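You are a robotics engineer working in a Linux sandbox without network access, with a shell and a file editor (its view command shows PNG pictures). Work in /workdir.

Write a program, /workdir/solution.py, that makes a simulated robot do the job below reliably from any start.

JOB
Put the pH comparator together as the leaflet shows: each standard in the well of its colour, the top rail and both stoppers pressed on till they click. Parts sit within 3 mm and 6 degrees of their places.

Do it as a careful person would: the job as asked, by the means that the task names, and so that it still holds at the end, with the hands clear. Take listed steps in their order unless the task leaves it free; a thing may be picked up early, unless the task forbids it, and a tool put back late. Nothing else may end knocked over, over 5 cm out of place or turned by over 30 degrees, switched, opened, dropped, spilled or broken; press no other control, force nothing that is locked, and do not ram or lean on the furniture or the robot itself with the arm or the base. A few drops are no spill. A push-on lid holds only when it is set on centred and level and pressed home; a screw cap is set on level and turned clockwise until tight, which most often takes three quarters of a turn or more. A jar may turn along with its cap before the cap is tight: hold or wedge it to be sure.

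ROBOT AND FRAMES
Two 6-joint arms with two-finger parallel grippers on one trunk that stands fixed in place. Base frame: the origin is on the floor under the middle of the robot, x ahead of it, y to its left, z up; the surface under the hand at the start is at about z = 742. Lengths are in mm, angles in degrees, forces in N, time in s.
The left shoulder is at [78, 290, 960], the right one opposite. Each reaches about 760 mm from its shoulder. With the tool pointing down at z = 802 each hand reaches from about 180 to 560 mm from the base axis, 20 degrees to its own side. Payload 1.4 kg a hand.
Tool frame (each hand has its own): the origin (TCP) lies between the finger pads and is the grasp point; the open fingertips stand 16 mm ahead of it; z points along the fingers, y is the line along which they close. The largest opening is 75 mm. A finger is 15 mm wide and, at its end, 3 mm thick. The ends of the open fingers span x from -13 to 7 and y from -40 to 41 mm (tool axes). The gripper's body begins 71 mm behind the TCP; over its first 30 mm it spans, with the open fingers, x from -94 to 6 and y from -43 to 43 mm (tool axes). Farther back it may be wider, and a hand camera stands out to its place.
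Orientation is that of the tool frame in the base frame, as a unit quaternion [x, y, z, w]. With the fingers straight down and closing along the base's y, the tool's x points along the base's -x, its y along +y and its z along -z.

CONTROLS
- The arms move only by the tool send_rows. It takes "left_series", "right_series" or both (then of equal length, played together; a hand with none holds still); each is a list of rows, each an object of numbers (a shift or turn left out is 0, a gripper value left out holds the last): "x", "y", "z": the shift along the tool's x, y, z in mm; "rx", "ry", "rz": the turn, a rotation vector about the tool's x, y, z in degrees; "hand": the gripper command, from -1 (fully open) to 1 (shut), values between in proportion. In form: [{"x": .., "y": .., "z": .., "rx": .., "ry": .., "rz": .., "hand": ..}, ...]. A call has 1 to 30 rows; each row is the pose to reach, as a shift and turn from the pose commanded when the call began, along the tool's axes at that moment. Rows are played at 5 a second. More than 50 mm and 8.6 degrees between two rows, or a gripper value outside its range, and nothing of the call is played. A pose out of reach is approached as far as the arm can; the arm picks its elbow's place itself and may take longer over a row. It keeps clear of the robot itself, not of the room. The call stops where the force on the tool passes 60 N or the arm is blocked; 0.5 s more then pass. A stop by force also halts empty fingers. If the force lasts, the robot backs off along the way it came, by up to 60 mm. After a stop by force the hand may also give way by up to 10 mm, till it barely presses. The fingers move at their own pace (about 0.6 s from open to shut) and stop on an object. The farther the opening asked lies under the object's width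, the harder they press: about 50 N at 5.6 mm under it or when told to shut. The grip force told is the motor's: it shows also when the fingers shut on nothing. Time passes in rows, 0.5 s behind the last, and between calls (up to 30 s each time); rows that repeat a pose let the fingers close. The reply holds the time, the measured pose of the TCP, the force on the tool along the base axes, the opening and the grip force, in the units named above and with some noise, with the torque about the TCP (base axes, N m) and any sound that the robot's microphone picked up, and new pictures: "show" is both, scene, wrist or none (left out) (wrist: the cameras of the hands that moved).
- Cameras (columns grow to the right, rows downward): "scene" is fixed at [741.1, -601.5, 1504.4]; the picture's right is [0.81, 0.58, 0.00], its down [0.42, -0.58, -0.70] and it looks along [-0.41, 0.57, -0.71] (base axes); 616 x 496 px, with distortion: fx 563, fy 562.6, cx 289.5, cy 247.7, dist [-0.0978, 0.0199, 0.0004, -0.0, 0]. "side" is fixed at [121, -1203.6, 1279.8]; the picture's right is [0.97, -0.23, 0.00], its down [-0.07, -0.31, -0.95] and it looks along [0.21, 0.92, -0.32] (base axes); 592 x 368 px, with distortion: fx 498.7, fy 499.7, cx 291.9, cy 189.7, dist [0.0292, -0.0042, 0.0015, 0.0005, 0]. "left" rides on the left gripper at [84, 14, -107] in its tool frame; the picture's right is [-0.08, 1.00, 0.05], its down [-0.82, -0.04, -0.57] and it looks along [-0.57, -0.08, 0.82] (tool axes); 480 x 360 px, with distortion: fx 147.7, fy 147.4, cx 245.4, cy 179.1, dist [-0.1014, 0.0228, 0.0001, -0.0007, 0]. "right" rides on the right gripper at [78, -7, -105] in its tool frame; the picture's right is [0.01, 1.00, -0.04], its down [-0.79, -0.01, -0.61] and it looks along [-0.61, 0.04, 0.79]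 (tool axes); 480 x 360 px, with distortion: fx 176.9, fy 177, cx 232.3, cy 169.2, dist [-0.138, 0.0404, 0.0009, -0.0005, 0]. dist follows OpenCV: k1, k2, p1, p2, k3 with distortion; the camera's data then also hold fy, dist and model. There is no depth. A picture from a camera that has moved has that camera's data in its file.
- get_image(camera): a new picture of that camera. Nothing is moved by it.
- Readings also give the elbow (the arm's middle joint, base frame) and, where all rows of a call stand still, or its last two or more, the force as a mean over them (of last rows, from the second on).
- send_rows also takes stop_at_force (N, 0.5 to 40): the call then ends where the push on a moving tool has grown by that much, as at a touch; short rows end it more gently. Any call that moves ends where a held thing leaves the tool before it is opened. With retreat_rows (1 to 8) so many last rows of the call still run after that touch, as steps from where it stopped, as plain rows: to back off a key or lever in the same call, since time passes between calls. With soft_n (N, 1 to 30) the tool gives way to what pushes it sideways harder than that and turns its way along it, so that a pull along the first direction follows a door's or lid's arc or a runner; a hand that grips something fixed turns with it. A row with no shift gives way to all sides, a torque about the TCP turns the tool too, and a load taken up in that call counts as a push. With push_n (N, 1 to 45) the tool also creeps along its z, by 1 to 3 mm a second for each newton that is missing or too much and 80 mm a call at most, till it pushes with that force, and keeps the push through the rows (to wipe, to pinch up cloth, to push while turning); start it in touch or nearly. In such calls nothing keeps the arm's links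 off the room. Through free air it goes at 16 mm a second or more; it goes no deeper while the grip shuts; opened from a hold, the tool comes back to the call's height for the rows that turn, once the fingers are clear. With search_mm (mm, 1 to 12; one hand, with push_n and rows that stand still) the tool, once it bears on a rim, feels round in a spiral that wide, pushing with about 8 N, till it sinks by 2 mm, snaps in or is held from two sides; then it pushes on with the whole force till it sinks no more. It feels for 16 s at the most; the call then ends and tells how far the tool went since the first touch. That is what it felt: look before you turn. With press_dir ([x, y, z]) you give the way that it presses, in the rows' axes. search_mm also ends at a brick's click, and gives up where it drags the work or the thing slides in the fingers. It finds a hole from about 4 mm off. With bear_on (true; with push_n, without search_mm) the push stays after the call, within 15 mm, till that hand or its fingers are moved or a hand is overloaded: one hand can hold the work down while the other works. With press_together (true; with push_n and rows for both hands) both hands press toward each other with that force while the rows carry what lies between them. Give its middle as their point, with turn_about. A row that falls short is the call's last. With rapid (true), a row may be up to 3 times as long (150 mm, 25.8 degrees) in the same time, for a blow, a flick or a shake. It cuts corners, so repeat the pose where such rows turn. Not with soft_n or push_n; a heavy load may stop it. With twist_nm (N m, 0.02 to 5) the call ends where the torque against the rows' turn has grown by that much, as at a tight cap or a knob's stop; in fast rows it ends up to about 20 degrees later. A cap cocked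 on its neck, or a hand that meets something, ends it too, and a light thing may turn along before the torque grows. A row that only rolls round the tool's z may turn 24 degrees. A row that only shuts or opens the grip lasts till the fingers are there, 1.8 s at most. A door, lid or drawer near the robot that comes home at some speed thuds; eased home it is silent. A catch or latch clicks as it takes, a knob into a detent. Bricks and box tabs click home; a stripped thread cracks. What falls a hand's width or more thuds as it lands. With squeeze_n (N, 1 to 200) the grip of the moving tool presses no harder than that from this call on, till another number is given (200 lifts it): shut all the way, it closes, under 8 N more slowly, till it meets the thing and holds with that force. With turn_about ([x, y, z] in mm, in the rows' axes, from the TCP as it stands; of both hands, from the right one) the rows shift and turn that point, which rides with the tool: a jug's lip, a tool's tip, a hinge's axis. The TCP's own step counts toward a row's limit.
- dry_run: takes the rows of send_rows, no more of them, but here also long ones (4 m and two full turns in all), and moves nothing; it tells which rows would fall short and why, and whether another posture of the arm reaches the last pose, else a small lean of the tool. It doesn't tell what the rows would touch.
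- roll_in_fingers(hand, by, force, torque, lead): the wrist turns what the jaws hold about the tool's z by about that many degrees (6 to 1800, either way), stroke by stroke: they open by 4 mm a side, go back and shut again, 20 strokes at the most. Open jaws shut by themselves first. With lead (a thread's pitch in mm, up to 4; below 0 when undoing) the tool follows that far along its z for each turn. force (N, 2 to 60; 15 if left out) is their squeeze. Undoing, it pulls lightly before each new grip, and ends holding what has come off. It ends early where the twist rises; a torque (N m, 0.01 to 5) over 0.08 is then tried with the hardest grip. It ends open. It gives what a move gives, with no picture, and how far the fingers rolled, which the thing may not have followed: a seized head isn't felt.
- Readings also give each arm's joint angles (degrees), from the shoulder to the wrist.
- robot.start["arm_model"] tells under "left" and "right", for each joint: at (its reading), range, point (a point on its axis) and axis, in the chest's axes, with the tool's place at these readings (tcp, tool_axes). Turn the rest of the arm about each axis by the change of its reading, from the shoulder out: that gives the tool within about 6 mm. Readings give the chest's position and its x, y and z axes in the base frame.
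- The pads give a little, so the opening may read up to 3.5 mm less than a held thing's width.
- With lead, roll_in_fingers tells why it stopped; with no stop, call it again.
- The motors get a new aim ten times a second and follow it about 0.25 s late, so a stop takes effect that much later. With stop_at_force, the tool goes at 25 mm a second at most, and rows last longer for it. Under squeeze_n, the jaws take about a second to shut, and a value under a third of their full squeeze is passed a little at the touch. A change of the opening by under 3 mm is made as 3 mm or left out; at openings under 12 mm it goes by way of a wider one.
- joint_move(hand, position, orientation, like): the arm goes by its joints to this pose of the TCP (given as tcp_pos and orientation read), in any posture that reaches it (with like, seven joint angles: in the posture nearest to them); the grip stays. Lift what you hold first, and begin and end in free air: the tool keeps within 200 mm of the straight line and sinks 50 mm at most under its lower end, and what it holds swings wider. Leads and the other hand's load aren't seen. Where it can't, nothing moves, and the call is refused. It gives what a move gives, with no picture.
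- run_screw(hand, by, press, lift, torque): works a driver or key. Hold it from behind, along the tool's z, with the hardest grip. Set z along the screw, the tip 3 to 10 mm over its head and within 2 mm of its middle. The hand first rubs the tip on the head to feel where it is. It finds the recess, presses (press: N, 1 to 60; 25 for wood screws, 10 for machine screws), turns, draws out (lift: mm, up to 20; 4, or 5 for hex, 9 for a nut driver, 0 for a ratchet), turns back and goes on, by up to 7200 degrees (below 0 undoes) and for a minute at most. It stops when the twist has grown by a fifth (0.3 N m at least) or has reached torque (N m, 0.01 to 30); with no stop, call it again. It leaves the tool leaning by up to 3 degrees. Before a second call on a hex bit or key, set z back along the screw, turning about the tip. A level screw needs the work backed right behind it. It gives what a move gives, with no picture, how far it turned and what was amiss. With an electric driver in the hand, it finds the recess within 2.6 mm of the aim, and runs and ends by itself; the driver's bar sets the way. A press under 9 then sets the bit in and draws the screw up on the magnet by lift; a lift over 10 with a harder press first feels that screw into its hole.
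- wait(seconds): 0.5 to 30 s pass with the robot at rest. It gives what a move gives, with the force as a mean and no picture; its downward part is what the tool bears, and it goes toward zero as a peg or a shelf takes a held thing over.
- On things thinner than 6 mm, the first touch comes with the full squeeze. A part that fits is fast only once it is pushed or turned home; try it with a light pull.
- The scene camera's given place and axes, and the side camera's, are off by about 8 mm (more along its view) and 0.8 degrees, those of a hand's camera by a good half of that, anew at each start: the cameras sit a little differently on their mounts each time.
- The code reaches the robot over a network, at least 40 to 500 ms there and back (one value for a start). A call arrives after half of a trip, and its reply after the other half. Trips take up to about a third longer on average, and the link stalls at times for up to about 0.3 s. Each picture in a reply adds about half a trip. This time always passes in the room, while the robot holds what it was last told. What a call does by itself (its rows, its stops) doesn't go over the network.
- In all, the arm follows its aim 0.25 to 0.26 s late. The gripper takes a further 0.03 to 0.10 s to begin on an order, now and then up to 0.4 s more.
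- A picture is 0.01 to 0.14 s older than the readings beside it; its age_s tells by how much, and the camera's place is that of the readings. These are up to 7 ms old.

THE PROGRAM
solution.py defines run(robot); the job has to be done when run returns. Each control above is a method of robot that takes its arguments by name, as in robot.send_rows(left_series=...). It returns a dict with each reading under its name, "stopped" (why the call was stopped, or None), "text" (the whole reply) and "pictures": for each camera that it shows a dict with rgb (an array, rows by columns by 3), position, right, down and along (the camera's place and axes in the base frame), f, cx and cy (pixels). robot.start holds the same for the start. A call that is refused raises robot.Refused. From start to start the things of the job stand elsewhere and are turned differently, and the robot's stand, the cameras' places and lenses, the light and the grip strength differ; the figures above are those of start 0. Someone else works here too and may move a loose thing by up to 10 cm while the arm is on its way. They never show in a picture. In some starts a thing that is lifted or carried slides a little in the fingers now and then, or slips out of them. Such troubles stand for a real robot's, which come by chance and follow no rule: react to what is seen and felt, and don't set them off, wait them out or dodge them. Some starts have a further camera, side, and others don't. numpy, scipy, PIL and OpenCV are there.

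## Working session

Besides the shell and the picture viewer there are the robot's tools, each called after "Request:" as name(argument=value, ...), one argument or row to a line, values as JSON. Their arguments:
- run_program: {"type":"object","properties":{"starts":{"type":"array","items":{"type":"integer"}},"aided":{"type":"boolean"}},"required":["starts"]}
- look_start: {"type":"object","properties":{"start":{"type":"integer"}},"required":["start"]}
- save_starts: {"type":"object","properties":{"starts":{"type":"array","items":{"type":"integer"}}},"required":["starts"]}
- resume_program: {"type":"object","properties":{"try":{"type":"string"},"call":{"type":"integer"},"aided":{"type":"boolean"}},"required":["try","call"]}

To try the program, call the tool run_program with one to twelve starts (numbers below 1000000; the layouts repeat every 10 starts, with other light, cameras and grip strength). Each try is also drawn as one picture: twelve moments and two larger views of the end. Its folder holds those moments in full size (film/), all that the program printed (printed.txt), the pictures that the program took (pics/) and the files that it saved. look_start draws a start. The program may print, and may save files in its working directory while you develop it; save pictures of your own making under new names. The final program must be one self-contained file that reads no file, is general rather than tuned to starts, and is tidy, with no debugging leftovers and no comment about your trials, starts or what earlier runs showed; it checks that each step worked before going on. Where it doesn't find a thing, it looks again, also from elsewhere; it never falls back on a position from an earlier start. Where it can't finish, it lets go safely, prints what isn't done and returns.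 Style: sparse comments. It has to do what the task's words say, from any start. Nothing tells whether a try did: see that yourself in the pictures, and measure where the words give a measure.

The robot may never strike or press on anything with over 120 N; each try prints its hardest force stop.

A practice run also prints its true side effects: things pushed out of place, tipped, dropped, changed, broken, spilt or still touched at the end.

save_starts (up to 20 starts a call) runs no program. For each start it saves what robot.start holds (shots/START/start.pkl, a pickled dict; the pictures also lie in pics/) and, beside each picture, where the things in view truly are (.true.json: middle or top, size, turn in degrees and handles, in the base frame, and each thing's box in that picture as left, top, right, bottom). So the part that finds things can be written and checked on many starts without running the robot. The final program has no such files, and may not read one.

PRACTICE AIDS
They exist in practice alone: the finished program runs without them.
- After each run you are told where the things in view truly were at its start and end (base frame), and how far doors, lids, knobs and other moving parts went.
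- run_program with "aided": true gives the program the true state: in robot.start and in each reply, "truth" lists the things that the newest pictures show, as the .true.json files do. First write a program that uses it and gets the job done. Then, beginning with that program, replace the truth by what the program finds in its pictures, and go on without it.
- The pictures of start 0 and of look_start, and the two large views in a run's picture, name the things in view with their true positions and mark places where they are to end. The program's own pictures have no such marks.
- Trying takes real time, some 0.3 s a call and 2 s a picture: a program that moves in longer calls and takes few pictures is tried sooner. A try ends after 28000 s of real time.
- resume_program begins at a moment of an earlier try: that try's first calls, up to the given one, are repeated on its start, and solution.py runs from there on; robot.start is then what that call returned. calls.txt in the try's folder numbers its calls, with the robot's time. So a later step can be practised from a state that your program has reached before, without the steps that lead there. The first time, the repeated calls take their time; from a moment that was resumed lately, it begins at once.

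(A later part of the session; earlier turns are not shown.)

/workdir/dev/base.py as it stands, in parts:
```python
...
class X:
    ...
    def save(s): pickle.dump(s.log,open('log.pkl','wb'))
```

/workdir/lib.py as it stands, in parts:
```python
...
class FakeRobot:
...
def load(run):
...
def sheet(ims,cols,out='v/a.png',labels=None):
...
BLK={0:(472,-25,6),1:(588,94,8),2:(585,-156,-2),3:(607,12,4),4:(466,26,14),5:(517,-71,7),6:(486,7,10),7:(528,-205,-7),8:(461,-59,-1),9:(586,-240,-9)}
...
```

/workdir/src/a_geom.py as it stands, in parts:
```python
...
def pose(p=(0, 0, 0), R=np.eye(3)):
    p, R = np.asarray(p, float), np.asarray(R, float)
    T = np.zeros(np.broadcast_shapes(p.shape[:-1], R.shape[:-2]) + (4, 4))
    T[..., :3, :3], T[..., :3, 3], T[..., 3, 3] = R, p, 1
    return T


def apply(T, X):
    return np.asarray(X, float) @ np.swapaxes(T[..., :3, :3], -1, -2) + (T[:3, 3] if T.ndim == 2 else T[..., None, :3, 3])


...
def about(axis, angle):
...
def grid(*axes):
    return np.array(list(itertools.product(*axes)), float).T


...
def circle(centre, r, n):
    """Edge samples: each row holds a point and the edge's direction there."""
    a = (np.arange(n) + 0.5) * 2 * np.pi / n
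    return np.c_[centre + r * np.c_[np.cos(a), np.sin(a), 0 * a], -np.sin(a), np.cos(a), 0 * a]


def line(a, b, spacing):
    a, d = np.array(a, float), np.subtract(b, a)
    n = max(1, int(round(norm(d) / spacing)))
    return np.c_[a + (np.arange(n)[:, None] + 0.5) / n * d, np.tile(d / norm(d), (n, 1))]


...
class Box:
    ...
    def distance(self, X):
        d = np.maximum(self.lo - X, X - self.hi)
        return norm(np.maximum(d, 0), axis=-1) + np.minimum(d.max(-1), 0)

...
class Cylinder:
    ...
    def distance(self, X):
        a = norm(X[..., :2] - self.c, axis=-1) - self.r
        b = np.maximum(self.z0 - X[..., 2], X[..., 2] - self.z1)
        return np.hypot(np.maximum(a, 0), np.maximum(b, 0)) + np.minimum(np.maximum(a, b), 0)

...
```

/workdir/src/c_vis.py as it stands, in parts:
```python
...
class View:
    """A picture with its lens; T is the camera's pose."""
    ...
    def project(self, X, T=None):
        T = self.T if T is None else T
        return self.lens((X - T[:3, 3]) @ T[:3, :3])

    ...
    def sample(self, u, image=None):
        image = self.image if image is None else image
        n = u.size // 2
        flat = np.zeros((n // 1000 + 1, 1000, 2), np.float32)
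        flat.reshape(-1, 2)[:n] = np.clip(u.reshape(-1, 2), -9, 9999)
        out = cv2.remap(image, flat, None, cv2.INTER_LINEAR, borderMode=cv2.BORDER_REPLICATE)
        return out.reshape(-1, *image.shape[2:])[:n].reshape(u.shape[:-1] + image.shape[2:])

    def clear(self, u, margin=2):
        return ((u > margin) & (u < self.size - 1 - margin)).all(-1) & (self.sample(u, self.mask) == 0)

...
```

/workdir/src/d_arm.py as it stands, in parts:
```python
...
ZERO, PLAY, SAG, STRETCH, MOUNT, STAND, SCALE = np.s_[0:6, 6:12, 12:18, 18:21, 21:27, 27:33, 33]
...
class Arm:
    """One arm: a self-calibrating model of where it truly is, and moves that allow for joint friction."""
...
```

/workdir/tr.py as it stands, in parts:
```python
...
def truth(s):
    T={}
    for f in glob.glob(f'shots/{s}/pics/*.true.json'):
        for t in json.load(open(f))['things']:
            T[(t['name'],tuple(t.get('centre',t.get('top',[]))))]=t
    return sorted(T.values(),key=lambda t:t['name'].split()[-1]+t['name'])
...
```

```bash
cd /workdir && cat lib.py tr.py mont.py up.py; cat src/x_exp.py; ls runs; cat runs/013*/out.txt | tr -s ' ' | cut -c1-260 | head -120
```

```text
import glob,pickle,sys,json
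for f in sorted(glob.glob('/workdir/src/[a-w]_*.py')): exec(compile(open(f).read(),f,'exec'))
from PIL import Image
from tr import truth
np.set_printoptions(suppress=True,precision=2,linewidth=200)
SURVEYS={s:f'runs/009_start{s}' for s in (0,2,3,4,5,7,9)}; SURVEYS.update({1:'runs/008_start1',6:'runs/007_start6',8:'runs/007_start8'})
class FakeRobot:
    def __init__(s,start): s.start=start
def load(run):
    L=pickle.load(open(run+'/log.pkl','rb'))
    arms={s:Arm(FakeRobot(L['log'][0][2]),s) for s in('left','right')}
    views=[]
    for d in L['views']:
        v=View(L['log'][d['i']][2]['pictures'][d['side']]); a=arms[d['side']]
        a.x,a.gap,a.kit,a.bracket=d['x'],d['gap'],d['kit'],d['bracket']
        v.mask=a.hand_mask(v); v.__dict__.update(d); views.append(v)
    return L,views,arms
def draw(v,things,S=3,box=None,others=(),gamma=1,col=(0,255,0)):
    im=(255*(v.image/255)**gamma).astype(np.uint8)
    if box is None: box=(0,0,*v.size)
    l,t,r,b=map(int,box)
    M=np.array([[S,0,(0.5-l)*S-0.5],[0,S,(0.5-t)*S-0.5]],float)
    im=cv2.warpAffine(im,M,(int((r-l)*S),int((b-t)*S)),flags=cv2.INTER_CUBIC)
    for th in things:
        X=apply(th.T,th.edges(v.eye)[:,:3]); X=X[v.sees(X,others)]
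        for u in v.project(X): cv2.circle(im,tuple(((u@M[:,:2].T+M[:,2])*16).round().astype(int).tolist()),12,col,-1,cv2.LINE_AA,4)
    return im
def around(v,X,half):
    u=v.project(np.array(X,float)).round(); h=np.broadcast_to(half,2); return (*(u-h),*(u+h))
def sheet(ims,cols,out='v/a.png',labels=None):
    h=max(i.shape[0] for i in ims); w=max(i.shape[1] for i in ims)
    M=np.zeros((h*((len(ims)+cols-1)//cols),w*cols,3),np.uint8)
    for k,i in enumerate(ims):
        i=np.ascontiguousarray(np.clip(i,0,255).astype(np.uint8))
        if i.ndim==2: i=np.dstack([i]*3)
        if labels: cv2.putText(i,str(labels[k]),(2,11),0,0.4,(0,0,0),3); cv2.putText(i,str(labels[k]),(2,11),0,0.4,(255,255,0),1)
        M[k//cols*h:k//cols*h+i.shape[0],k%cols*w:k%cols*w+i.shape[1]]=i
    Image.fromarray(M).save(out)
def all_edges(th,eye):
    e=apply(inv(th.T),eye); E=np.concatenate([s.edges(e,th.spacing) for s in th.solids]+th.marks)
    return np.c_[apply(th.T,E[:,:3]),E[:,3:]@th.T[:3,:3].T]
def fit_shape(make,p,views,others=(),reaches=(4,3,2,2),prior=3,maxd=400):
    p=np.array(p,float);p0=p.copy()
    for reach in reaches:
        H=np.eye(len(p))/np.square(prior); b=H@(p0-p); th=make(p); ths=[make(p+1e-4*e) for e in np.eye(len(p))]
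        for v in views:
            E=all_edges(th,v.eye); ok=v.sees(E[:,:3],others)&~th.hides(v.eye,E[:,:3],-0.25)&(norm(E[:,:3]-v.eye,axis=1)<maxd)
            if ok.sum()<5: continue
            u,n,w=v.match(E[ok,:3],E[ok,3:],reach)
            r=((v.project(E[ok,:3])-u)*n).sum(1); w=w/(1+(r/(0.22*reach))**2)
            try: A=np.array([(((v.project(all_edges(t,v.eye)[ok,:3])-u)*n).sum(1)-r)/1e-4 for t in ths]).T
            except IndexError: continue
            H+=A.T@(A*w[:,None])/.36; b-=A.T@(w*r)/.36
        p=p+np.linalg.solve(H,b)
    return p,np.sqrt(np.diag(inv(H)))
def replay(run,others=()):
    L=pickle.load(open(run+'/log.pkl','rb')); R=FakeRobot(L['log'][0][2])
    arms={s:Arm(R,s) for s in('left','right')}; views=[]
    for d in L['views']:
        a=arms[d['side']]; a.q,a.lag,a.gap,a.kit=d['q'],d['lag'],d['gap'],d['kit']
        R.get_image=lambda camera: L['log'][d['i']][2]
        before=a.tool; v=a.look(others); v.before=before; v.side=d['side']; v.q=a.q; v.lag=a.lag; views.append(v)
    return L,views,arms
BLK={0:(472,-25,6),1:(588,94,8),2:(585,-156,-2),3:(607,12,4),4:(466,26,14),5:(517,-71,7),6:(486,7,10),7:(528,-205,-7),8:(461,-59,-1),9:(586,-240,-9)}
def survey(s):
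    L,V,arms=load(SURVEYS[s]); P,X=pickle.load(open(f'v/rep{s}.pkl','rb'))
    for v,(T,sup) in zip(V,P): v.T,v.support=T,sup
    for k in arms: arms[k].x=X[k]
    return V,arms
def kit_truth(s):
    T=truth(s%10); sc=[t for t in T if t['name']=='top rail'][0]['size'][0]/250
    z0=[t for t in T if t['name']=='opal screen'][0]['foot_top_z'][0]
    x,y,a=BLK[s%10]; K=pose((x,y,z0),about(2,a))@pose((15.85*sc,0,0))
    return [(t['name'],apply(inv(K),[*t['centre'][:2],t['foot_top_z'][0]])/sc,wrap(t['yaw']-a-90,180)) for t in T if 'bo' not in t['name'].split()[-1][:2] and 'block' not in t['name'] or 'bottle' in t['name']]
def extra(o): return [l for l in o['text'].split('\n') if not l.startswith(('left_','right_','chest','clock','left joints','right joints'))]
import json,glob
def truth(s):
    T={}
    for f in glob.glob(f'shots/{s}/pics/*.true.json'):
        for t in json.load(open(f))['things']:
            T[(t['name'],tuple(t.get('centre',t.get('top',[]))))]=t
    return sorted(T.values(),key=lambda t:t['name'].split()[-1]+t['name'])
if __name__=='__main__':
  for s in list(range(10))+[10]:
    print(s)
    for t in truth(s):
        print('  ',t['name'][:10].ljust(10),*[int(x) for x in t['centre']],'|',*[int(x) for x in t['size']],'|',int(t['yaw']),t['tilt'],'|',*[int(x) for x in t['foot_top_z']],*[k for k in t if k not in('name','centre','size','yaw','tilt','foot_top_z','box')])
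import sys
from PIL import Image, ImageDraw
# mont.py out cols scale files...
out=sys.argv[1]; cols=int(sys.argv[2]); s=float(sys.argv[3]); fs=sys.argv[4:]
ims=[Image.open(f).convert('RGB') for f in fs]
w=int(max(i.width for i in ims)*s); h=int(max(i.height for i in ims)*s)
M=Image.new('RGB',(w*cols,h*((len(ims)+cols-1)//cols)))
for k,i in enumerate(ims):
    i=i.resize((int(i.width*s),int(i.height*s)),Image.BICUBIC); ImageDraw.Draw(i).text((3,3),fs[k][-32:],fill=(255,255,0))
    M.paste(i,((k%cols)*w,(k//cols)*h))
M.save(out)
import sys
from PIL import Image
# up.py in out scale [l t r b]
im=Image.open(sys.argv[1]); s=float(sys.argv[3])
if len(sys.argv)>4: im=im.crop(tuple(map(int,sys.argv[4:8])))
im.resize((int(im.width*s),int(im.height*s)),Image.BICUBIC).save(sys.argv[2])
def main(robot):
    job = Job(robot); DEV['job'] = job
    for arm in job.arms: arm.park()
    N = DEV['notes'] = []
    rng = np.random.default_rng(0)
    for arm in job.arms:
        L = arm.linkage; sg = np.sign(L.foot[1]); n = 0
        while n < 250:
            T = pose((rng.uniform(170, 380), sg * rng.uniform(-100, 650), rng.uniform(750, 950)), aim(rng.uniform(-130, 130), rng.uniform(-20, 50)))
            if L.room(L.inverse(T)) < 3: continue
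            n += 1
            row = dict(zip(ROW_KEYS, map(float, offset(inv(arm.command) @ T, pose()))))
            t = robot.dry_run(**{arm.side + '_series': [row]})['text']
            N.append((arm.side, T, L.inverse(T), arm.bracket, t))
    for arm, p, R in ((job.arms[0], (480, 0, 900), aim(-35, 25)), (job.arms[1], (520, -250, 900), aim(5, 12))):
        L = arm.linkage; q = L.inverse(pose(p, R)); arm.sync(q)
        foot = apply(inv(pose(p, R)), np.array(p) - 50 * UP)
        J = jacobian(lambda q: apply(L.forward(q), foot), q)[1]
        back = np.r_[0.5, 0.9 * np.sign(J[2, 1:3]), 0, 0, 0.7]
        back[3:5] = np.clip(np.linalg.solve(J[:2, 3:5], -J[:2] @ back), -3, 3)
        lead = lambda w: DRAG.mean(0) + w * np.ptp(DRAG, axis=0) / 2
        for sc, n, pw in ((1, 1, 1), (1, 2, 1), (1, 4, 1), (1, 8, 1), (2, 2, 1), (2, 4, 1), (2, 8, 1), (2, 6, 2), (3, 4, 1)):
            E = []
            for k in range(8):
                qq = q + rng.normal(0, 0.15, 6); b = back * sc
                arm.send(np.r_[[qq + b + lead(np.sign(b))] * 3, qq + np.linspace(1, 0, n + 1)[:, None] ** pw * b + lead(-np.sign(b)), [qq + lead(-np.sign(b))] * 2])
                E.append(arm.q - qq)
            E = np.array(E); print(sc, n, pw, (E @ J.T).std(0).round(2), E.mean(0).round(1), E.std(0).round(2))
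        arm.park()
002_start0
003_start1
004_start0
005_start0
006_start1
006_start5
007_start0
007_start1
007_start2
007_start3
007_start4
007_start5
007_start6
007_start7
007_start8
007_start9
008_start1
009_start0
009_start2
009_start3
009_start4
009_start5
009_start7
009_start9
010_start0
011_start0
012_start0
013_start0
014_start3
opal screen right 21 4.2 0.7 check [ 0.1 0.4 -0.1] 0.72 0.69 1.8 0.3 check [-0.8 0.1 -0.1] 0.09 0.61 gap 3.2 check [0.7 0.1 0.2] 0.66 0.7 grip [ 1.01 -0.18 1.28 0.05 0.01 0.03]

 in hand [-0.1 0. 0.2 0. -0.2 0.2] 0.61 
 in hand [-0.1 0.1 0. -0.1 -0.1 -0.2] 0.73 14.3 12.5 3.7 2.2 2.3 1.7 1.1 at [-0.4 -0.7 4.3 -0.3 -0.7 3.9] then [-0.3 0.9 -5.4 0.8 0.9 -6.4] [2.4 0.9 0.5] 
 seated [ -0. 2.6 -15.2 1. 2.6 -16.8] [-0.3 1.1 1.1] block [ 1.7 -1. -0.4] []
 verify [ 0. -0. 2.9 0.7 0. 0. ] 0.65
purple standard right 27 1.6 1.4 check [-0.2 -0.3 -0. ] 0.64 0.63 2.4 2.3 1.9 1.1 check [-0.1 0. -0. ] 0.55 0.6 gap 13.6 check [ 0.1 0.3 -0. ] 0.56 0.64 grip [-0.42 0.7 -0.99 -0.21 0.11 0.02]

 in hand [-0.6 0.1 0.3 -0.1 -0.4 0.1] 0.51 
 in hand [-0.3 -0.6 0.3 0.1 -0.3 -0. ] 0.61 4.6 0.8 at [0.5 0.4 3.8] then [ 1. 0.2 -5.6] [0.9 0.2 1.4] 
 seated [ 1.1 0.2 -18.6] [0.1 0.9 3.3] block [ 1.5 1.9 -0.4] []
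 verify [-0. 0.2 -0.6 -0. -0. -0. ] 0.56
blue standard left 33 4.4 0.7 check [-0.4 0.6 0. ] 0.59 0.51 7.0 6.6 6.6 6.6 6.6 6.6 6.6 check [ 0. -0.2 0. ] 0.43 0.54 gap 13.6 check [ 0. -0.4 0. ] 0.48 0.52 grip [ 4.74 0.52 10.37 0.08 -0.37 0.14]

 in hand [-0.6 -0.1 0.3 0.1 -0.4 -0. ] 0.38 
 in hand [-0.3 0.1 0.4 0.1 -0.3 -0. ] 0.54 3.8 0.8 at [-0. -0.7 3.1] then [ 5.4 -8.6 0.9] [ 2. -1.6 3.9] 
 in hand [-0.4 -0.4 0.3 0.1 -0.4 -0. ] 0.54 10.2 3.5 1.9 2.3 2.4 0.7 at [ 0.2 -0.3 4. ] then [-0.5 -0.4 -6.3] [ 0.7 -1.4 3.2] 
 seated [ -0.1 -0.9 -18. ] [0.5 1.3 2.5] block [ 0.9 2.9 -0.2] []
 verify [-0.1 -0.2 -0.7 0. -0. 0. ] 0.51
teal standard left 27 4.6 1.5 0.7 check [-0.4 -0.2 -0. ] 0.59 0.5 0.8 check [-0.6 0.6 0. ] 0.51 0.51 gap 13.6 check [ 0.1 -1.3 0. ] 0.54 0.51 grip [ 0.98 0.43 -0.16 -0.29 0.06 -0.1 ]

 in hand [-0.4 0.1 0.2 0. -0.2 -0. ] 0.43 
 in hand [-0.5 -0. 0.3 0. -0.4 -0. ] 0.38 1.0 3.3 1.2 2.9 2.0 1.4 0.9 at [-0.2 0.4 4.3] then [-0.2 -0.4 -5.4] [-1.9 1.5 1.8] 
 seated [ 0.5 -0.9 -18.5] [ 1.2 -1. 4.7] block [ 2.2 1.9 -0.5] []
 verify [-0. -0.4 -0.6 0. -0. 0. ] 0.52
green standard left 21 6.0 1.4 check [ 0. -0.1 0. ] 0.54 0.51 0.7 check [-0.1 0.3 0. ] 0.52 0.52 gap 13.6 check [-0.2 -0.1 0. ] 0.45 0.53 grip [-0.06 0.71 -0.54 -0.1 0.09 0.11]

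 in hand [-0.8 0. 0.3 0. -0.5 0. ] 0.38 
 in hand [ 0. -0.1 0.2 0. -0.1 -0. ] 0.44 4.0 2.8 3.5 1.9 1.7 2.1 0.7 at [ 0.6 -0.2 2.9] then [ 0.7 -0.6 -4.2] [ 0.5 -0.9 1.1] 
 seated [ 0.7 -0.6 -18.6] [-2.1 0.9 1.8] block [ 1.9 2.1 -0.5] []
 verify [ 0. 0.1 -0.5 -0. 0. 0. ] 0.57
yellow standard left 21 4.0 0.6 check [-0.3 -0.2 0. ] 0.58 0.57 1.2 check [-0.4 0.7 0. ] 0.45 0.58 gap 13.6 check [ 0.6 -0.1 0. ] 0.36 0.57 grip [-0.06 -0.07 -0.55 0.17 0.12 0.08]

 in hand [-0.6 0.2 0.3 -0. -0.4 -0. ] 0.39 
 in hand [-0.1 -0.2 0.2 0.1 -0.2 -0. ] 0.67 6.4 2.8 1.0 0.5 at [ 0.3 -0.3 3.3] then [-0.4 -0.6 -5.2] [ 0.2 -0.6 1.3] 
 seated [ -0.4 -0.7 -17.9] [-0.7 -0.5 3.8] block [ 1.7 2.1 -0.5] []
 verify [-0. -0.3 -0.5 0. -0. -0. ] 0.6
orange standard left 21 5.8 1.5 check [-0.3 -0. 0. ] 0.56 0.49 0.3 check [-0.3 0.4 0. ] 0.52 0.48 gap 13.6 check [ 0.4 -0. 0. ] 0.4 0.5 grip [-0.03 0.33 0.24 0.03 -0.01 0.17]

 in hand [-0.6 -0.4 0.2 0. -0.4 0. ] 0.4 
 in hand [-0.6 0.5 0.2 -0.1 -0.4 0. ] 0.5 8.8 0.7 at [-0.6 -0.4 2.9] then [ 0.1 -0.6 -5.4] [ 0.1 -0.1 1.9] 
 seated [ 0.3 -0.6 -18. ] [ 0.2 -0.5 3.5] block [ 1.7 2. -0.4] []
 verify [-0.1 -0.6 -0.9 0. -0. 0. ] 0.53
red standard left 21 3.6 1.1 check [-0.5 0. 0. ] 0.55 0.52 0.5 check [-0.1 0.1 0. ] 0.52 0.57 gap 13.6 check [0.1 0.2 0. ] 0.46 0.56 grip [ 0.79 0.56 0.01 0.08 0.12 -0.02]

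 in hand [-0.5 -0. 0.3 0. -0.4 -0. ] 0.38 
 in hand [-0.2 -0.2 0.2 0.1 -0.2 -0. ] 0.43 5.4 2.3 1.3 1.1 0.6 at [0.2 0.3 2.2] then [ 0.1 -0.4 -7.3] [ 0.4 -0.5 1.5] 
 seated [ 0.4 -0.6 -18.4] [0.1 0.9 3.7] block [ 1.6 2. -0.4] []
 verify [-0. -0.3 -0.5 0. -0. -0. ] 0.52
top rail right 8 1.0 check [ 0.2 -0.4 0. ] 0.74 0.68 0.4 check [ 0. 0.1 -0.1] 0.71 0.65 gap 18.6 check [ 0.2 0.1 -0. ] 0.65 0.66 grip [-0.27 -0.1 -0.42 0.09 -0.04 0.09]

 in hand [ 0. -0. 0. 0.2 0.1 -0.1] 0.74 
 in hand [-0. 0. 0. 0. -0. -0.1] 0.43 5.2 2.2 1.4 2.0 1.5 1.5 2.6 at [-1.5 -1.4 1.5 -2.2 -1.4 3.1] then [-2.3 -2.1 0.6 -2.8 -2.1 2.8] [5.6 3.8 3.1] 
 in hand [-0. 0.1 0.1 0. -0. 0.1] 0.45 8.0 5.4 4.3 2.8 1.4 1.0 4.2 at [-2.6 -2.2 -1.2 -3. -2.2 1.7] then [ 1.8 -0.7 -1.1 0.7 -0.7 0.1] [4.7 3.8 1.6] 
 in hand [ 0. -0.2 -0.4 0.1 0.1 -0. ] 0.48 5.5 4.7 1.3 1.2 2.9 1.5 0.9 at [ 0.4 -0.3 2.9 -0.5 -0.3 1.8] then [ 1.3 -0.1 -4.6 0.4 -0.1 -5.4] [5.2 3.2 0.9] 
 seated [ 1.3 -0.3 -4.3 0.4 -0.3 -5.8] [4.4 3.6 3.3] block [ 1.8 1.7 -0.5] []
 verify [ 0.1 -0. 3.7 -2.6 0. -0. ] 0.41
 verify [ 0. -0. -4.2 -1.4 0. -0. ] 0.68
3.6 1.0 [4.7 2.8 9.2] [1.2 1.3 4. ] []
 [-0.1 1.3 11.7] [1. 1.1 2.7] []
 [ 3. 1.4 15.5] [1. 1.3 1.5] []
 [-4.9 -2.1 18.5] [ 0.9 1. -0.3] []
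 [-1.1 -0.3 22.3] [ 0.4 0.9 -2.3] ['heard: snap']
 [ 1.8 1.1 27.2] [-0.4 0.4 -4.4] []
 [-0.8 0.3 30.4] [ -1.9 -0.3 -10.2] []
 [ 2.2 0.7 35.9] [ -1.7 -0.2 -11.4] []
 [-3.9 -2.7 2.1] [1.1 0.9 3.7] []
 verify [ 0.1 0.1 -0.6 -0.1 -0. 0. ] 0.57
middle cell right 15 1.4 check [-0.4 -0.4 -0. ] 0.5 0.63 1.0 check [ 0.2 -0. -0. ] 0.41 0.61 gap 18.3 check [ 0.2 0.1 -0. ] 0.48 0.63 grip [ 0.42 0.72 1.74 -0.17 0.5 -0.02]

 in hand [-0.4 0. 0.1 -0. -0.5 0. ] 0.44 
 in hand [-0. -0.3 0.1 0.1 -0.1 -0. ] 0.47 5.4 1.2 1.9 1.3 1.3 0.7 at [ 0.1 -0.7 3. ] then [ 0.4 -0.6 -7. ] [0.8 0.2 1.9] 
 seated [ 1.1 -0. -12.8] [1. 0. 5.1] block [ 1.3 1.7 -0.6] []
 verify [-0. -0.1 2.6 0. -0. 0. ] 0.38
outer cell right 21 5.4 0.6 check [-0.5 -0.1 -0. ] 0.51 0.7 0.9 check [ 0.4 -0.5 -0. ] 0.42 0.68 gap 18.3 check [ 1.1 1. -0. ] 0.49 0.69 grip [-0.38 0.76 1.75 -0.02 0.46 0.13]

 in hand [-0.3 -0.1 -0.1 0. -0. -0. ] 0.38 
 in hand [ 0.2 -0.6 0.1 0.2 0.2 -0. ] 0.48 6.0 2.1 1.8 0.8 1.9 1.2 0.9 at [0.6 0.4 3.9] then [ 1. 0.6 -4.8] [0.1 0.5 1.6] 
 seated [ 1.3 1. -13. ] [ 0.4 -0.7 3.8] block [ 1.3 1.6 -0.5] []
 verify [ 0.1 -0.1 2.3 0. 0. 0. ] 0.39
middle stopper right 15 5.1 1.0 check [-0. -0.2 0. ] 0.6 0.7 1.3 check [ 0.1 -0.2 -0. ] 0.5 0.58 gap 20.3 check [ 0.2 0.9 -0. ] 0.36 0.65 grip [-0.34 0.37 0.74 0.19 0.12 0.41]

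 in hand [-0.2 0. -0.1 -0. 0. 0. ] 0.43 
 in hand [ 0. 0.1 0.1 0. 0. -0. ] 0.42 7.4 2.0 0.7 at [-0.4 0.2 3.8] then [ 0.6 0.1 -3.4] [ 0.7 -0.3 4.1] 
 seated [ 1.5 0.7 -3.6] [ 0.6 -0.1 7.7] block [ 1.2 2. -0.7] []
 verify [-0. -0.1 3.9 0. -0. 0. ] 0.38
 verify [-0.1 -0. 4. 0. -0. -0. ] 0.39
7.0 2.6 4.5 0.2 [-0.7 -0.1 5.2] [-0.7 1. -2.8] []
 [ 0.3 -0.6 10.2] [-1.2 0.9 -4.1] []
 [-0.7 -0.3 15.4] [-1.8 1.2 -5.5] []
 [-2. 0.2 19.8] [-2.3 1.1 -6.9] []
 [-2.4 -0.5 24.9] [-2.8 1. -8.5] ['heard: snap']
 [ 0.3 -0.1 29.5] [ -4.1 0.2 -11. ] []
 [ 2. 1.4 31.9] [ -5.4 -0.4 -16.2] []
 [-3.9 -2.7 36.8] [ -4.7 -0.3 -17.5] []
 [-3.3 -1.7 2. ] [-2.5 1. -3.1] []
 verify [-0. -0. 3.8 -0. -0. -0. ] 0.63
outer stopper right 15 2.4 0.9 check [ 0. -0.1 0. ] 0.64 0.72 1.0 check [-0. 0.1 -0. ] 0.59 0.71 gap 20.3 check [-0.3 0.7 -0. ] 0.26 0.71 grip [-0.65 1.02 -0.59 0.03 -0.22 -0.02]

 in hand [-0.3 -0.3 0. 0. 0. -0. ] 0.35 
 in hand [-0.1 -0.2 0. 0. 0. -0. ] 0.41 7.3 1.0 1.7 1.8 2.0 1.6 0.3 at [0.2 0.1 3.3] then [ 0.9 0.8 -3.3] [0.1 1.1 2.1] 
 seated [ 1.2 1.1 -3.6] [2.4 0.9 8.7] block [ 1.3 1.5 -0.6] []
 verify [-0.1 -0. 3.6 0. -0. 0. ] 0.36
 verify [-0.1 -0. 3.6 0. -0. 0. ] 0.38
5.5 1.6 1.4 [0.5 0.3 0.1] [-1.1 -0.3 -1.8] []
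 [1. 1.9 5.5] [-1.2 0. -2. ] []
 [ 0.7 -0.2 10.4] [-2.7 -1. -3.7] []
 [ 0.6 0.9 13.7] [-2.8 -1.6 -5.2] []
 [-0.3 -1. 16.9] [-4.3 -2.8 -6.8] ['heard: snap']
 [ 1. 1.8 23. ] [-5.7 -3.1 -9.2] []
 [-1. -1.6 27.2] [ -5.8 -3.4 -10.4] []
 [-1.2 0.6 28. ] [ -7.2 -4.6 -16.2] []
 [-1.7 -1.9 -1. ] [-3.5 -1.9 -0.6] []
 verify [-0. -0.1 3.4 0. -0. 0. ] 0.56
indicator bottle right 15 4.7 0.8 check [-0.1 -0.2 -0. ] 0.55 0.59 0.5 check [ 0.1 -0. -0. ] 0.5 0.65 gap 26.1 check [ 0.1 0.7 -0. ] 0.43 0.65 grip [0.06 0.43 0.33 0.03 0.33 0.01]

 in hand [-0.7 0.1 0.5 -0. -0.7 0. ] 0.6 
 in hand [ 0.3 -0. -0.3 -0. 0.2 0. ] 0.49 4.4 0.6 at [-0.3 0.3 3.6] then [-0. 0.5 -7.3] [-0.3 -0.2 1.5] 
 seated [ -0.1 0.5 -10.9] [-0.1 -0.1 5.4] block [ 1.4 1.6 -0.6] []
 verify [-0.2 0.3 2.6 -0. -0. -0. ] 0.51
```

View /workdir/start0/pics/000_scene.png

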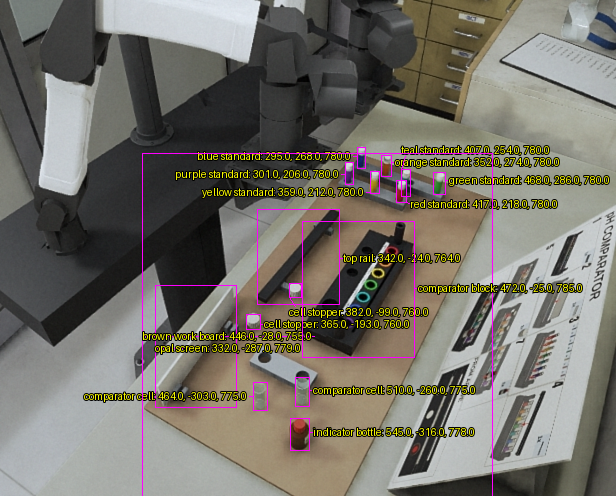

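```bash
cd /workdir && ls v | head -80; ls dev pics | head -30; python3 tr.py | grep -v "^  .*standard\|standa" | cut -c1-80 | head -120
```

```text
a.png
b.png
c.png
cand.pkl
rep0.pkl
rep1.pkl
rep2.pkl
rep3.pkl
rep4.pkl
rep5.pkl
rep6.pkl
rep7.pkl
rep8.pkl
rep9.pkl
dev:
base.py
blk.py
kin.py
vis.py

pics:
0
   comparator 472 -25 785 | 262 89 70 | -84 0 | 750 820
   brown work 446 -28 755 | 736 320 25 | -84 0 | 742 768
   indicator  545 -316 778 | 27 27 56 | 158 0 | 750 806
   comparator 510 -260 775 | 19 19 50 | -117 0 | 750 801
   comparator 464 -303 775 | 19 19 50 | -138 0 | 750 801
   top rail   342 -24 764 | 260 19 21 | -86 0 | 753 774
   opal scree 332 -287 779 | 209 4 58 | -81 0 | 750 808
   blue stand 295 268 780 | 15 15 60 | -149 0 | 750 810
   green stan 468 286 780 | 15 15 60 | -167 0 | 750 810
   orange sta 352 274 780 | 15 15 60 | -172 0 | 750 810
   purple sta 301 206 780 | 15 15 60 | 159 0 | 750 810
   teal stand 407 254 780 | 15 15 60 | 72 0 | 750 810
   yellow sta 359 212 780 | 15 15 60 | 149 0 | 750 810
   cell stopp 365 -193 760 | 21 21 19 | -65 0 | 750 770
   cell stopp 382 -99 760 | 21 21 19 | 8 0 | 750 770
1
   indicator  604 -293 761 | 26 26 54 | 162 0 | 734 788
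   comparator 452 -141 765 | 19 19 48 | 152 0 | 741 789
   comparator 546 -194 765 | 19 19 48 | 168 0 | 741 789
   top rail   419 170 751 | 250 19 20 | 108 0 | 741 762
   opal scree 482 -166 769 | 201 4 56 | 98 0 | 741 797
   blue stand 519 386 770 | 14 14 58 | -36 0 | 741 799
   green stan 527 326 770 | 14 14 58 | -56 0 | 741 799
   orange sta 464 378 770 | 14 14 58 | 34 0 | 741 799
   purple sta 563 368 770 | 14 14 58 | 59 0 | 741 799
   teal stand 383 365 770 | 14 14 58 | 88 0 | 741 799
   yellow sta 472 318 770 | 14 14 58 | -47 0 | 741 799
   cell stopp 674 -158 750 | 20 20 19 | -10 0 | 741 760
   cell stopp 544 -299 743 | 20 20 19 | -167 0 | 734 752
2
   indicator  550 -542 757 | 26 26 54 | 23 0 | 730 784
   comparator 464 -494 762 | 19 19 49 | 161 0 | 737 786
   comparator 416 -218 762 | 19 19 49 | -73 0 | 737 786
   top rail   453 -158 751 | 251 19 21 | 88 0 | 740 761
   opal scree 436 -397 766 | 202 4 56 | 88 0 | 737 794
   blue stand 510 146 766 | 14 14 58 | -131 0 | 737 795
   green stan 553 108 766 | 14 14 58 | 160 0 | 737 795
   orange sta 503 59 766 | 14 14 58 | -43 0 | 737 795
   purple sta 452 87 766 | 14 14 58 | 24 0 | 737 795
   teal stand 464 126 766 | 14 14 58 | 79 0 | 737 795
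   yellow sta 608 164 766 | 14 14 58 | -37 0 | 737 795
   cell stopp 537 -327 747 | 21 21 19 | -16 0 | 737 756
   cell stopp 486 -244 747 | 21 21 19 | 77 0 | 737 756
3
   indicator  630 -398 773 | 26 26 54 | 150 0 | 746 799
   comparator 543 -324 777 | 19 19 48 | 74 0 | 753 801
   comparator 440 -342 770 | 19 19 48 | 47 0 | 746 794
   top rail   501 215 760 | 248 19 20 | 6 2 | 745 774
   opal scree 490 -255 781 | 200 4 56 | 107 0 | 753 809
   blue stand 604 336 782 | 14 14 57 | 45 0 | 753 810
   green stan 438 276 782 | 14 14 57 | 120 0 | 753 810
   orange sta 558 306 782 | 14 14 57 | -140 0 | 753 810
   purple sta 562 246 782 | 14 14 57 | -86 0 | 753 810
   teal stand 496 266 782 | 14 14 57 | -31 0 | 753 810
   yellow sta 451 239 782 | 14 14 57 | 77 0 | 753 810
   cell stopp 526 -164 762 | 20 20 19 | 165 0 | 753 772
   cell stopp 425 -122 755 | 20 20 19 | -49 0 | 746 764
4
   comparator 466 26 772 | 257 87 68 | -76 0 | 738 807
   brown work 442 20 743 | 722 314 25 | -76 0 | 730 755
   indicator  591 -258 766 | 27 27 55 | -95 0 | 738 793
   comparator 369 -128 763 | 19 19 49 | 130 0 | 738 788
   comparator 532 -214 763 | 19 19 49 | 61 0 | 738 788
   top rail   308 72 751 | 255 19 21 | -68 2 | 738 765
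   opal scree 403 -250 767 | 205 4 57 | 100 0 | 738 795
   blue stand 364 314 768 | 14 14 59 | 87 0 | 738 797
   green stan 379 254 768 | 14 14 59 | 15 0 | 738 797
   orange sta 323 240 768 | 14 14 59 | 67 0 | 738 797
   purple sta 419 327 768 | 14 14 59 | -93 0 | 738 797
   teal stand 268 226 768 | 14 14 59 | 75 0 | 738 797
   yellow sta 308 300 768 | 14 14 59 | 163 0 | 738 797
   cell stopp 408 -385 740 | 21 21 19 | -42 0 | 730 750
   cell stopp 308 -151 740 | 21 21 19 | -133 0 | 730 750
5
   comparator 517 -71 787 | 260 89 69 | -83 0 | 753 822
   brown work 492 -74 758 | 732 318 25 | -83 0 | 745 770
   indicator  513 -471 773 | 27 27 56 | -177 0 | 745 801
   comparator 352 -188 778 | 19 19 50 | -4 0 | 753 803
   comparator 509 -337 778 | 19 19 50 | 38 0 | 753 803
   top rail   398 -69 766 | 258 19 21 | 97 0 | 756 777
   opal scree 404 -339 782 | 208 4 58 | 97 0 | 753 810
   blue stand 463 211 783 | 14 14 60 | -41 0 | 753 812
   green stan 335 217 783 | 14 14 60 | 12 0 | 753 812
   orange sta 457 169 783 | 14 14 60 | -68 0 | 753 812
   purple sta 400 162 783 | 14 14 60 | -66 0 | 753 812
   teal stand 342 155 783 | 14 14 60 | -113 0 | 753 812
   yellow sta 507 238 783 | 14 14 60 | 179 0 | 753 812
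   cell stopp 430 -306 762 | 21 21 19 | -54 0 | 753 772
   cell stopp 536 -245 762 | 21 21 19 | 114 0 | 753 772
6
   comparator 486 7 786 | 260 89 69 | -80 0 | 752 821
   brown work 462 3 757 | 731 318 25 | -80 0 | 744 769
   indicator  472 -406 772 | 27 27 56 | 41 0 | 744 800
   comparator 433 -367 777 | 19 19 50 | -125 0 | 752 802
   comparator 563 -254 777 | 19 19 50 | 128 0 | 752 802
   top rail   348 -6 765 | 258 19 21 | 107 0 | 755 776
   opal scree 381 -255 781 | 208 4 58 | 95 0 | 752 809
   blue stand 288 284 782 | 14 14 60 | 19 0 | 752 811
   green stan 330 269 782 | 14 14 60 | -92 0 | 752 811
   orange sta 288 195 782 | 14 14 60 | -154 0 | 752 811
   purple sta 356 233 782 | 14 14 60 | -80 0 | 752 811
   teal stand 459 315 782 | 14 14 60 | 42 0 | 752 811
   yellow sta 402 305 782 | 14 14 60 | 64 0 | 752 811
   cell stopp 512 -152 761 | 21 21 19 | 18 0 | 752 771
   cell stopp 412 -235 761 | 21 21 19 | 15 0 | 752 771
7
   comparator 528 -205 773 | 256 87 68 | -97 0 | 739 807
   brown work 503 -202 744 | 720 313 25 | -97 0 | 731 756
   indicator  483 -545 766 | 27 27 55 | -101 0 | 739 794
   comparator 376 -578 756 | 19 19 49 | 18 0 | 731 781
   comparator 423 -366 764 | 19 19 49 | -118 0 | 739 788
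   top rail   416 -106 752 | 254 19 21 | -83 1 | 739 765
   opal scree 355 -434 767 | 205 4 57 | 83 0 | 739 796
   blue stand 396 71 768 | 14 14 59 | 177 0 | 739 798
   green stan 472 45 768 | 14 14 59 | 61 0 | 739 798
   orange sta 472 135 768 | 14 14 59 | -129 0 | 739 798
   purple sta 528 38 768 | 14 14 59 | 63 0 | 739 798
   teal stand 592 92 768 | 14 14 59 | 168 0 | 739 798
   yellow sta 533 127 768 | 14 14 59 | 70 0 | 739 798
```

```bash
cd /workdir && cat > t.py <<'E'
from lib import *
ims=[]
for s in range(10):
    S=pickle.load(open(f'shots/{s}/start.pkl','rb')); v=View(S['pictures']['scene'])
    T=truth(s); z0=[t for t in T if t['name']=='opal screen'][0]['foot_top_z'][0]
    x,y,a=BLK[s]; K=pose((x,y,z0),about(2,a))@pose((15.85,0,0))
    g=np.arange(0,330,1.6)[::-1]; yy=np.arange(330,-330,-1.6)
    X=np.stack(np.broadcast_arrays(185+0.6*g[:,None]*0.857+0*yy,yy+0*g[:,None],0.857*g[:,None]+0*yy-8),-1)
    u=v.project(apply(K,X.reshape(-1,3)).reshape(X.shape)); ims.append(v.sample(u)*v.clear(u)[...,None])
sheet(ims,3,labels=list(range(10)))
E
python3 t.py
```

```text
(no output)
```

View /workdir/v/a.png

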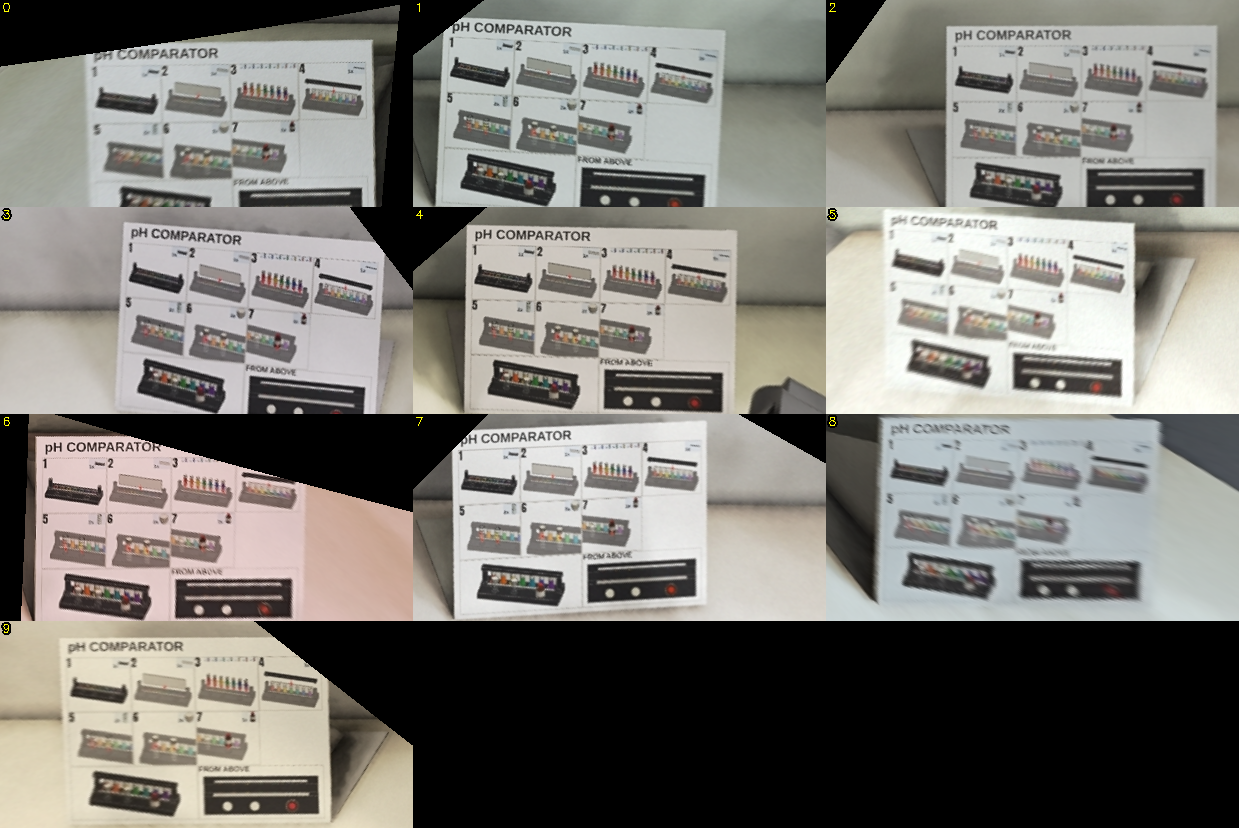

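```bash
cd /workdir && cat > t.py <<'E'
from lib import *
L=pickle.load(open('runs/014_start3/log.pkl','rb')); N=L['notes']
arms={s:Arm(FakeRobot(L['log'][0][2]),s) for s in('left','right')}
from collections import Counter
import re
print(Counter(re.sub(r'[-\d.]+','#',n[4])[:170] for n in N).most_common(6))
for s in arms: print(arms[s].linkage.foot,arms[s].linkage.links.round(0),arms[s].linkage.wrist,arms[s].linkage.limits)
bad=np.array(['body' in n[4] or 'meet' in n[4] for n in N]); print(bad.sum(),len(N))
F=[]
for s,T,q,br,t in N:
    a=arms[s]; a.x[SCALE]=1
    cam=apply(T,br[:3,3]); body=apply(T,grid((-94,7),(-45,45),(-65,-101)).T); w=apply(T,a.linkage.wrist)
    F.append(np.r_[cam[[0,2]],body[body[:,0].argmin()][[0,2]],w[[0,2]],T[[0,2],3],abs(T[1,3]),q])
F=np.array(F)
for f in F[bad][np.argsort(np.minimum(F[bad,0],F[bad,2]))[::-1][:14]]: print('bad',f.round(0))
for f in F[~bad][np.argsort(np.minimum(F[~bad,0],F[~bad,2]))[:14]]: print('ok ',f.round(0))
im=np.full((500,1000,3),255,np.uint8)
for f,b in zip(F,bad):
    k=0 if f[0]-20<f[2] else 1
    cv2.circle(im,(int(f[2*k]*1.3+500*k),int((1100-f[2*k+1])*1.3)),3,(255,0,0) if b else (0,160,0),-1)
for k in (0,1):
  for x in (100,200,300): cv2.line(im,(int(x*1.3+500*k),0),(int(x*1.3+500*k),500),(200,200,200))
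for z in (800,900,1000): cv2.line(im,(0,int((1100-z)*1.3)),(1000,int((1100-z)*1.3)),(200,200,200))
Image.fromarray(im).save('v/a.png')
E
python3 t.py
```

```text
[('every row is in reach', 429), ("right hand would fall short: row # (row #: the arm would meet the robot's body; short by # mm and # degrees; no clear posture reaches the last pose from here; it does wit", 29), ("left hand would fall short: row # (row #: the arm would meet the robot's body; short by # mm and # degrees; no clear posture reaches the last pose from here; it does with", 16), ("left hand would fall short: row # (row #: the arm would meet the robot's body; short by # mm and # degrees; no clear posture reaches the last pose from here)", 10), ("right hand would fall short: row # (row #: the arm would meet the robot's body; short by # mm and # degrees; no clear posture reaches the last pose from here)", 7), ("left hand would fall short: row # (row #: the arm would meet the robot's body; short by # mm and # degrees; another posture of the arm reaches the last pose)", 6)]
[ 60.3 300.1 919.1] [ 20. +41.j  23.+263.j 252. -12.j  -0. -74.j] [ -43.96   -0.08 -166.29] [[-148.    -88.     20.77  -88.      2.   -118.  ]
 [ 173.    118.    175.     88.    178.    118.  ]]
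[  60.3 -299.9  919.1] [ 20. +41.j  28.+263.j 252. -12.j  -1. -74.j] [ -44.02   -0.02 -166.23] [[-148.    -88.     20.76  -88.      2.   -118.  ]
 [ 173.    118.    175.     88.    178.    118.  ]]
71 500
bad [202. 776. 242. 822. 249. 904. 325. 752. 433. -30.  21. 160. -43.  81. -10.]
bad [194. 815. 239. 846. 270. 927. 305. 759. 400. -22.  13. 154. -15.  90.  -0.]
bad [187. 812. 238. 849. 263. 932. 309. 767. 395. -21.  10. 157. -19.  90.   0.]
bad [186. 836. 241. 850. 284. 925. 278. 753. 373. -18.  16. 147.   6.  84. -28.]
bad [237. 860. 180. 818. 225. 915. 225. 753. 296.  20.  12. 158.  12.  94. -69.]
bad [231. 772. 178. 822. 221. 904. 231. 760.  65.  41.  20. 161. -40.  60. -32.]
bad [176. 804. 185. 846. 224. 929. 259. 767. 558. -52.  18. 147. -20.  91.   2.]
bad [178. 878. 172. 885. 234. 956. 220. 786. 430. -33.   5. 149.  26.  83. -86.]
bad [171. 886. 173. 827. 250. 913. 207. 763. 191.  11.  15. 153.  17.  77.  70.]
bad [250. 944. 169. 890. 217. 968. 231. 823.  29.  70.  53.  69.  74.  99. -28.]
bad [202. 890. 165. 853. 223. 953. 210. 787. 127.  53.  17. 133.  30.  90. -21.]
bad [165. 806. 230. 850. 232. 933. 297. 774.  44.  56.  24. 132.   2. 121.  52.]
bad [211. 933. 163. 932. 214. 998. 208. 832. 135.  53.   7. 133.  39.  90. -29.]
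bad [197. 911. 158. 858. 223. 942. 198. 793. 393.  -4.   1. 158.  24. 104. -77.]
ok  [ 50. 829.  81. 883.  95. 965. 170. 817. 567. -81.   2. 153.  -8.  56. -41.]
ok  [  60.  915.  117.  940.  152. 1020.  173.  849.  521.  -68.    1.  134.   43.   68.  -84.]
ok  [  65.  934.  114.  982.  120. 1065.  195.  911.   86.   73.  -18.  140.   35.  125.   53.]
ok  [ 70. 883. 129. 903. 165. 981. 175. 809. 643. -73.  26. 112.  33.  74. -62.]
ok  [  70.  915.  117.  965.  124. 1048.  201.  896.  111.   74.   -6.  133.   54.  133.   92.]
ok  [  77.  947.  112.  974.  157. 1054.  176.  884.    7.   73.   20.  103.   66.  111.  113.]
ok  [  77.  943.  139.  987.  144. 1070.  208.  910.  622.  -76.   15.  106.   53.   54.  -78.]
ok  [  87.  990.  141. 1010.  180. 1088.  191.  917.   71.   72.   27.   84.   68.  109.   88.]
ok  [  90. 1001.  152. 1024.  189. 1103.  205.  932.  197.   40.  -27.  135.   60.  107.   54.]
ok  [  91.  919.  129.  969.  126. 1050.  217.  906.  581.  -76.   -3.  132.   24.   49.  -52.]
ok  [  91.  907.  149.  926.  191. 1004.  198.  832.   96.   72.   35.   92.   43.  104.   53.]
ok  [ 93. 872. 142. 908. 156. 990. 208. 826. 389. -45. -28. 164.  24.  64. -50.]
ok  [ 95. 856. 157. 881. 192. 961. 212. 790. 597. -66.  22. 125.  18.  74. -48.]
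ok  [  97.  956.  134.  973.  186. 1049.  187.  877.  615.  -68.   15.  111.   42.   81.  -34.]
```

View /workdir/v/a.png

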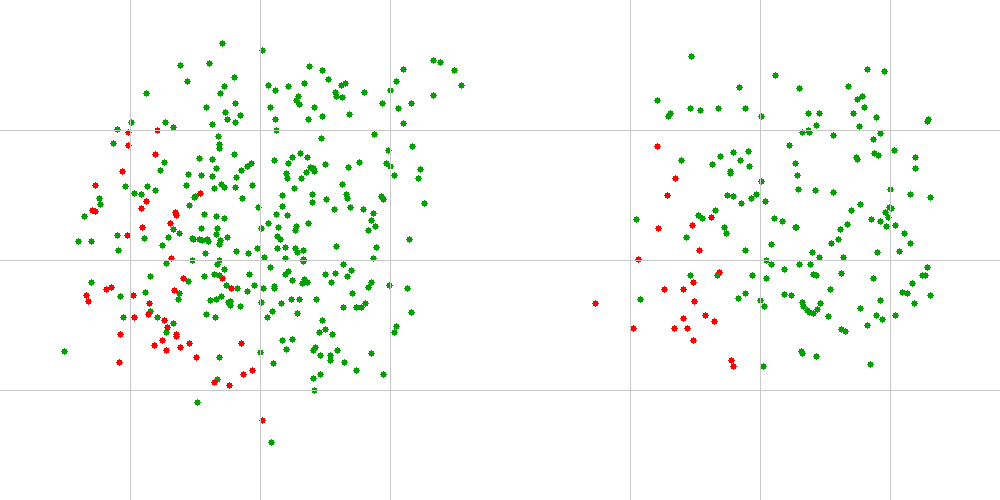

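```bash
cd /workdir && cat > t.py <<'E'
from lib import *
L=pickle.load(open('runs/014_start3/log.pkl','rb')); N=L['notes']
bad=np.array(['body' in n[4] for n in N]); T=np.array([n[1] for n in N]); q=np.array([n[2] for n in N])
res=[]
for name,P in dict(a=[(100,0,-110),(-90,0,-85),(-44,45,-85),(-44,-45,-85)],b=[(110,0,-110),(-44,60,-85),(-44,-60,-85),(-80,0,-85)],c=[(90,0,-105),(-44,0,-85)],d=[(70,0,-105),(-44,0,-85)],e=[(90,0,-105),(-44,30,-85),(-44,-30,-85)]).items():
  X=apply(T,P)
  for x0,y0,z1 in itertools.product(range(40,170,20),range(280,460,20),range(760,940,20)):
    d=Box(-200,x0,-y0,y0,600,z1).distance(X).min(1)
    s=np.sort(d[bad]); th=s[-3]; res.append(((d[~bad]<th).sum(),name,x0,y0,z1,th.round(),s[-2:].round()))
res.sort(key=lambda r:r[0])
for n in 'abcde': print([r for r in res if r[1]==n][:2])
X=apply(T,[(70,0,-105),(-44,0,-85)]); r=[r for r in res if r[1]=='d'][0]; d=Box(-200,r[2],-r[3],r[3],600,r[4]).distance(X).min(1)
for i in np.flatnonzero(bad)[np.argsort(-d[bad])[:6]]: print(d[i].round(),X[i].round().ravel(),q[i].round(),N[i][4][60:120])
L=pickle.load(open('runs/013_start0/log.pkl','rb'))
for n,k,o in L['log']:
    if "body" in o['text']: 
        T=pose(o['left_tcp_pos'],Rotation.from_quat(o['left_orientation']).as_matrix()); X=apply(T,[(70,0,-105),(-44,0,-85)]); print(X.round(),Box(-200,r[2],-r[3],r[3],600,r[4]).distance(X)); break
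E
python3 t.py
```

```text
[(np.int64(67), 'a', 40, 400, 880, np.float64(143.0), array([144., 164.])), (np.int64(67), 'a', 100, 400, 920, np.float64(84.0), array([ 87., 104.]))]
[(np.int64(67), 'b', 40, 380, 880, np.float64(140.0), array([145., 152.])), (np.int64(68), 'b', 60, 400, 880, np.float64(120.0), array([131., 132.]))]
[(np.int64(96), 'c', 60, 380, 840, np.float64(171.0), array([176., 185.])), (np.int64(97), 'c', 40, 400, 820, np.float64(194.0), array([198., 213.]))]
[(np.int64(75), 'd', 80, 400, 860, np.float64(145.0), array([153., 157.])), (np.int64(76), 'd', 60, 400, 840, np.float64(170.0), array([180., 185.]))]
[(np.int64(67), 'e', 40, 400, 840, np.float64(168.0), array([179., 180.])), (np.int64(67), 'e', 60, 380, 880, np.float64(137.0), array([139., 156.]))]
157.0 [ 179. -154. 1046.  170. -254.  989.] [ 10. -40. 149.  65.  71. 106.] t the robot's body; short by 44.0 mm and 9.0 degrees; no cle
153.0 [ 135. -322. 1003.  200. -418. 1008.] [-39. -27. 139.  56.  94.  17.] t the robot's body; short by 3.0 mm and 1.0 degrees; no clea
145.0 [ 111. -311. 1002.  205. -378. 1005.] [-28. -31. 142.  58.  92.   8.] t the robot's body; short by 26.0 mm and 2.0 degrees; no cle
144.0 [237.  -4. 945. 221.  97. 890.] [ 70.  53.  69.  74.  99. -28.] t the robot's body; short by 24.0 mm and 6.0 degrees; no cle
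144.0 [ 224. -357.  863.  225. -245.  834.] [ 20.  12. 158.  12.  94. -69.] t the robot's body; short by 24.0 mm and 11.0 degrees; no cl
142.0 [ 218. -358.  924.  182. -468.  932.] [-49. -10. 146.  36. 102.  58.] t the robot's body; short by 17.0 mm and 8.0 degrees; no cle
[[187. 332. 870.]
 [281. 280. 913.]] [107.22 207.77]
```

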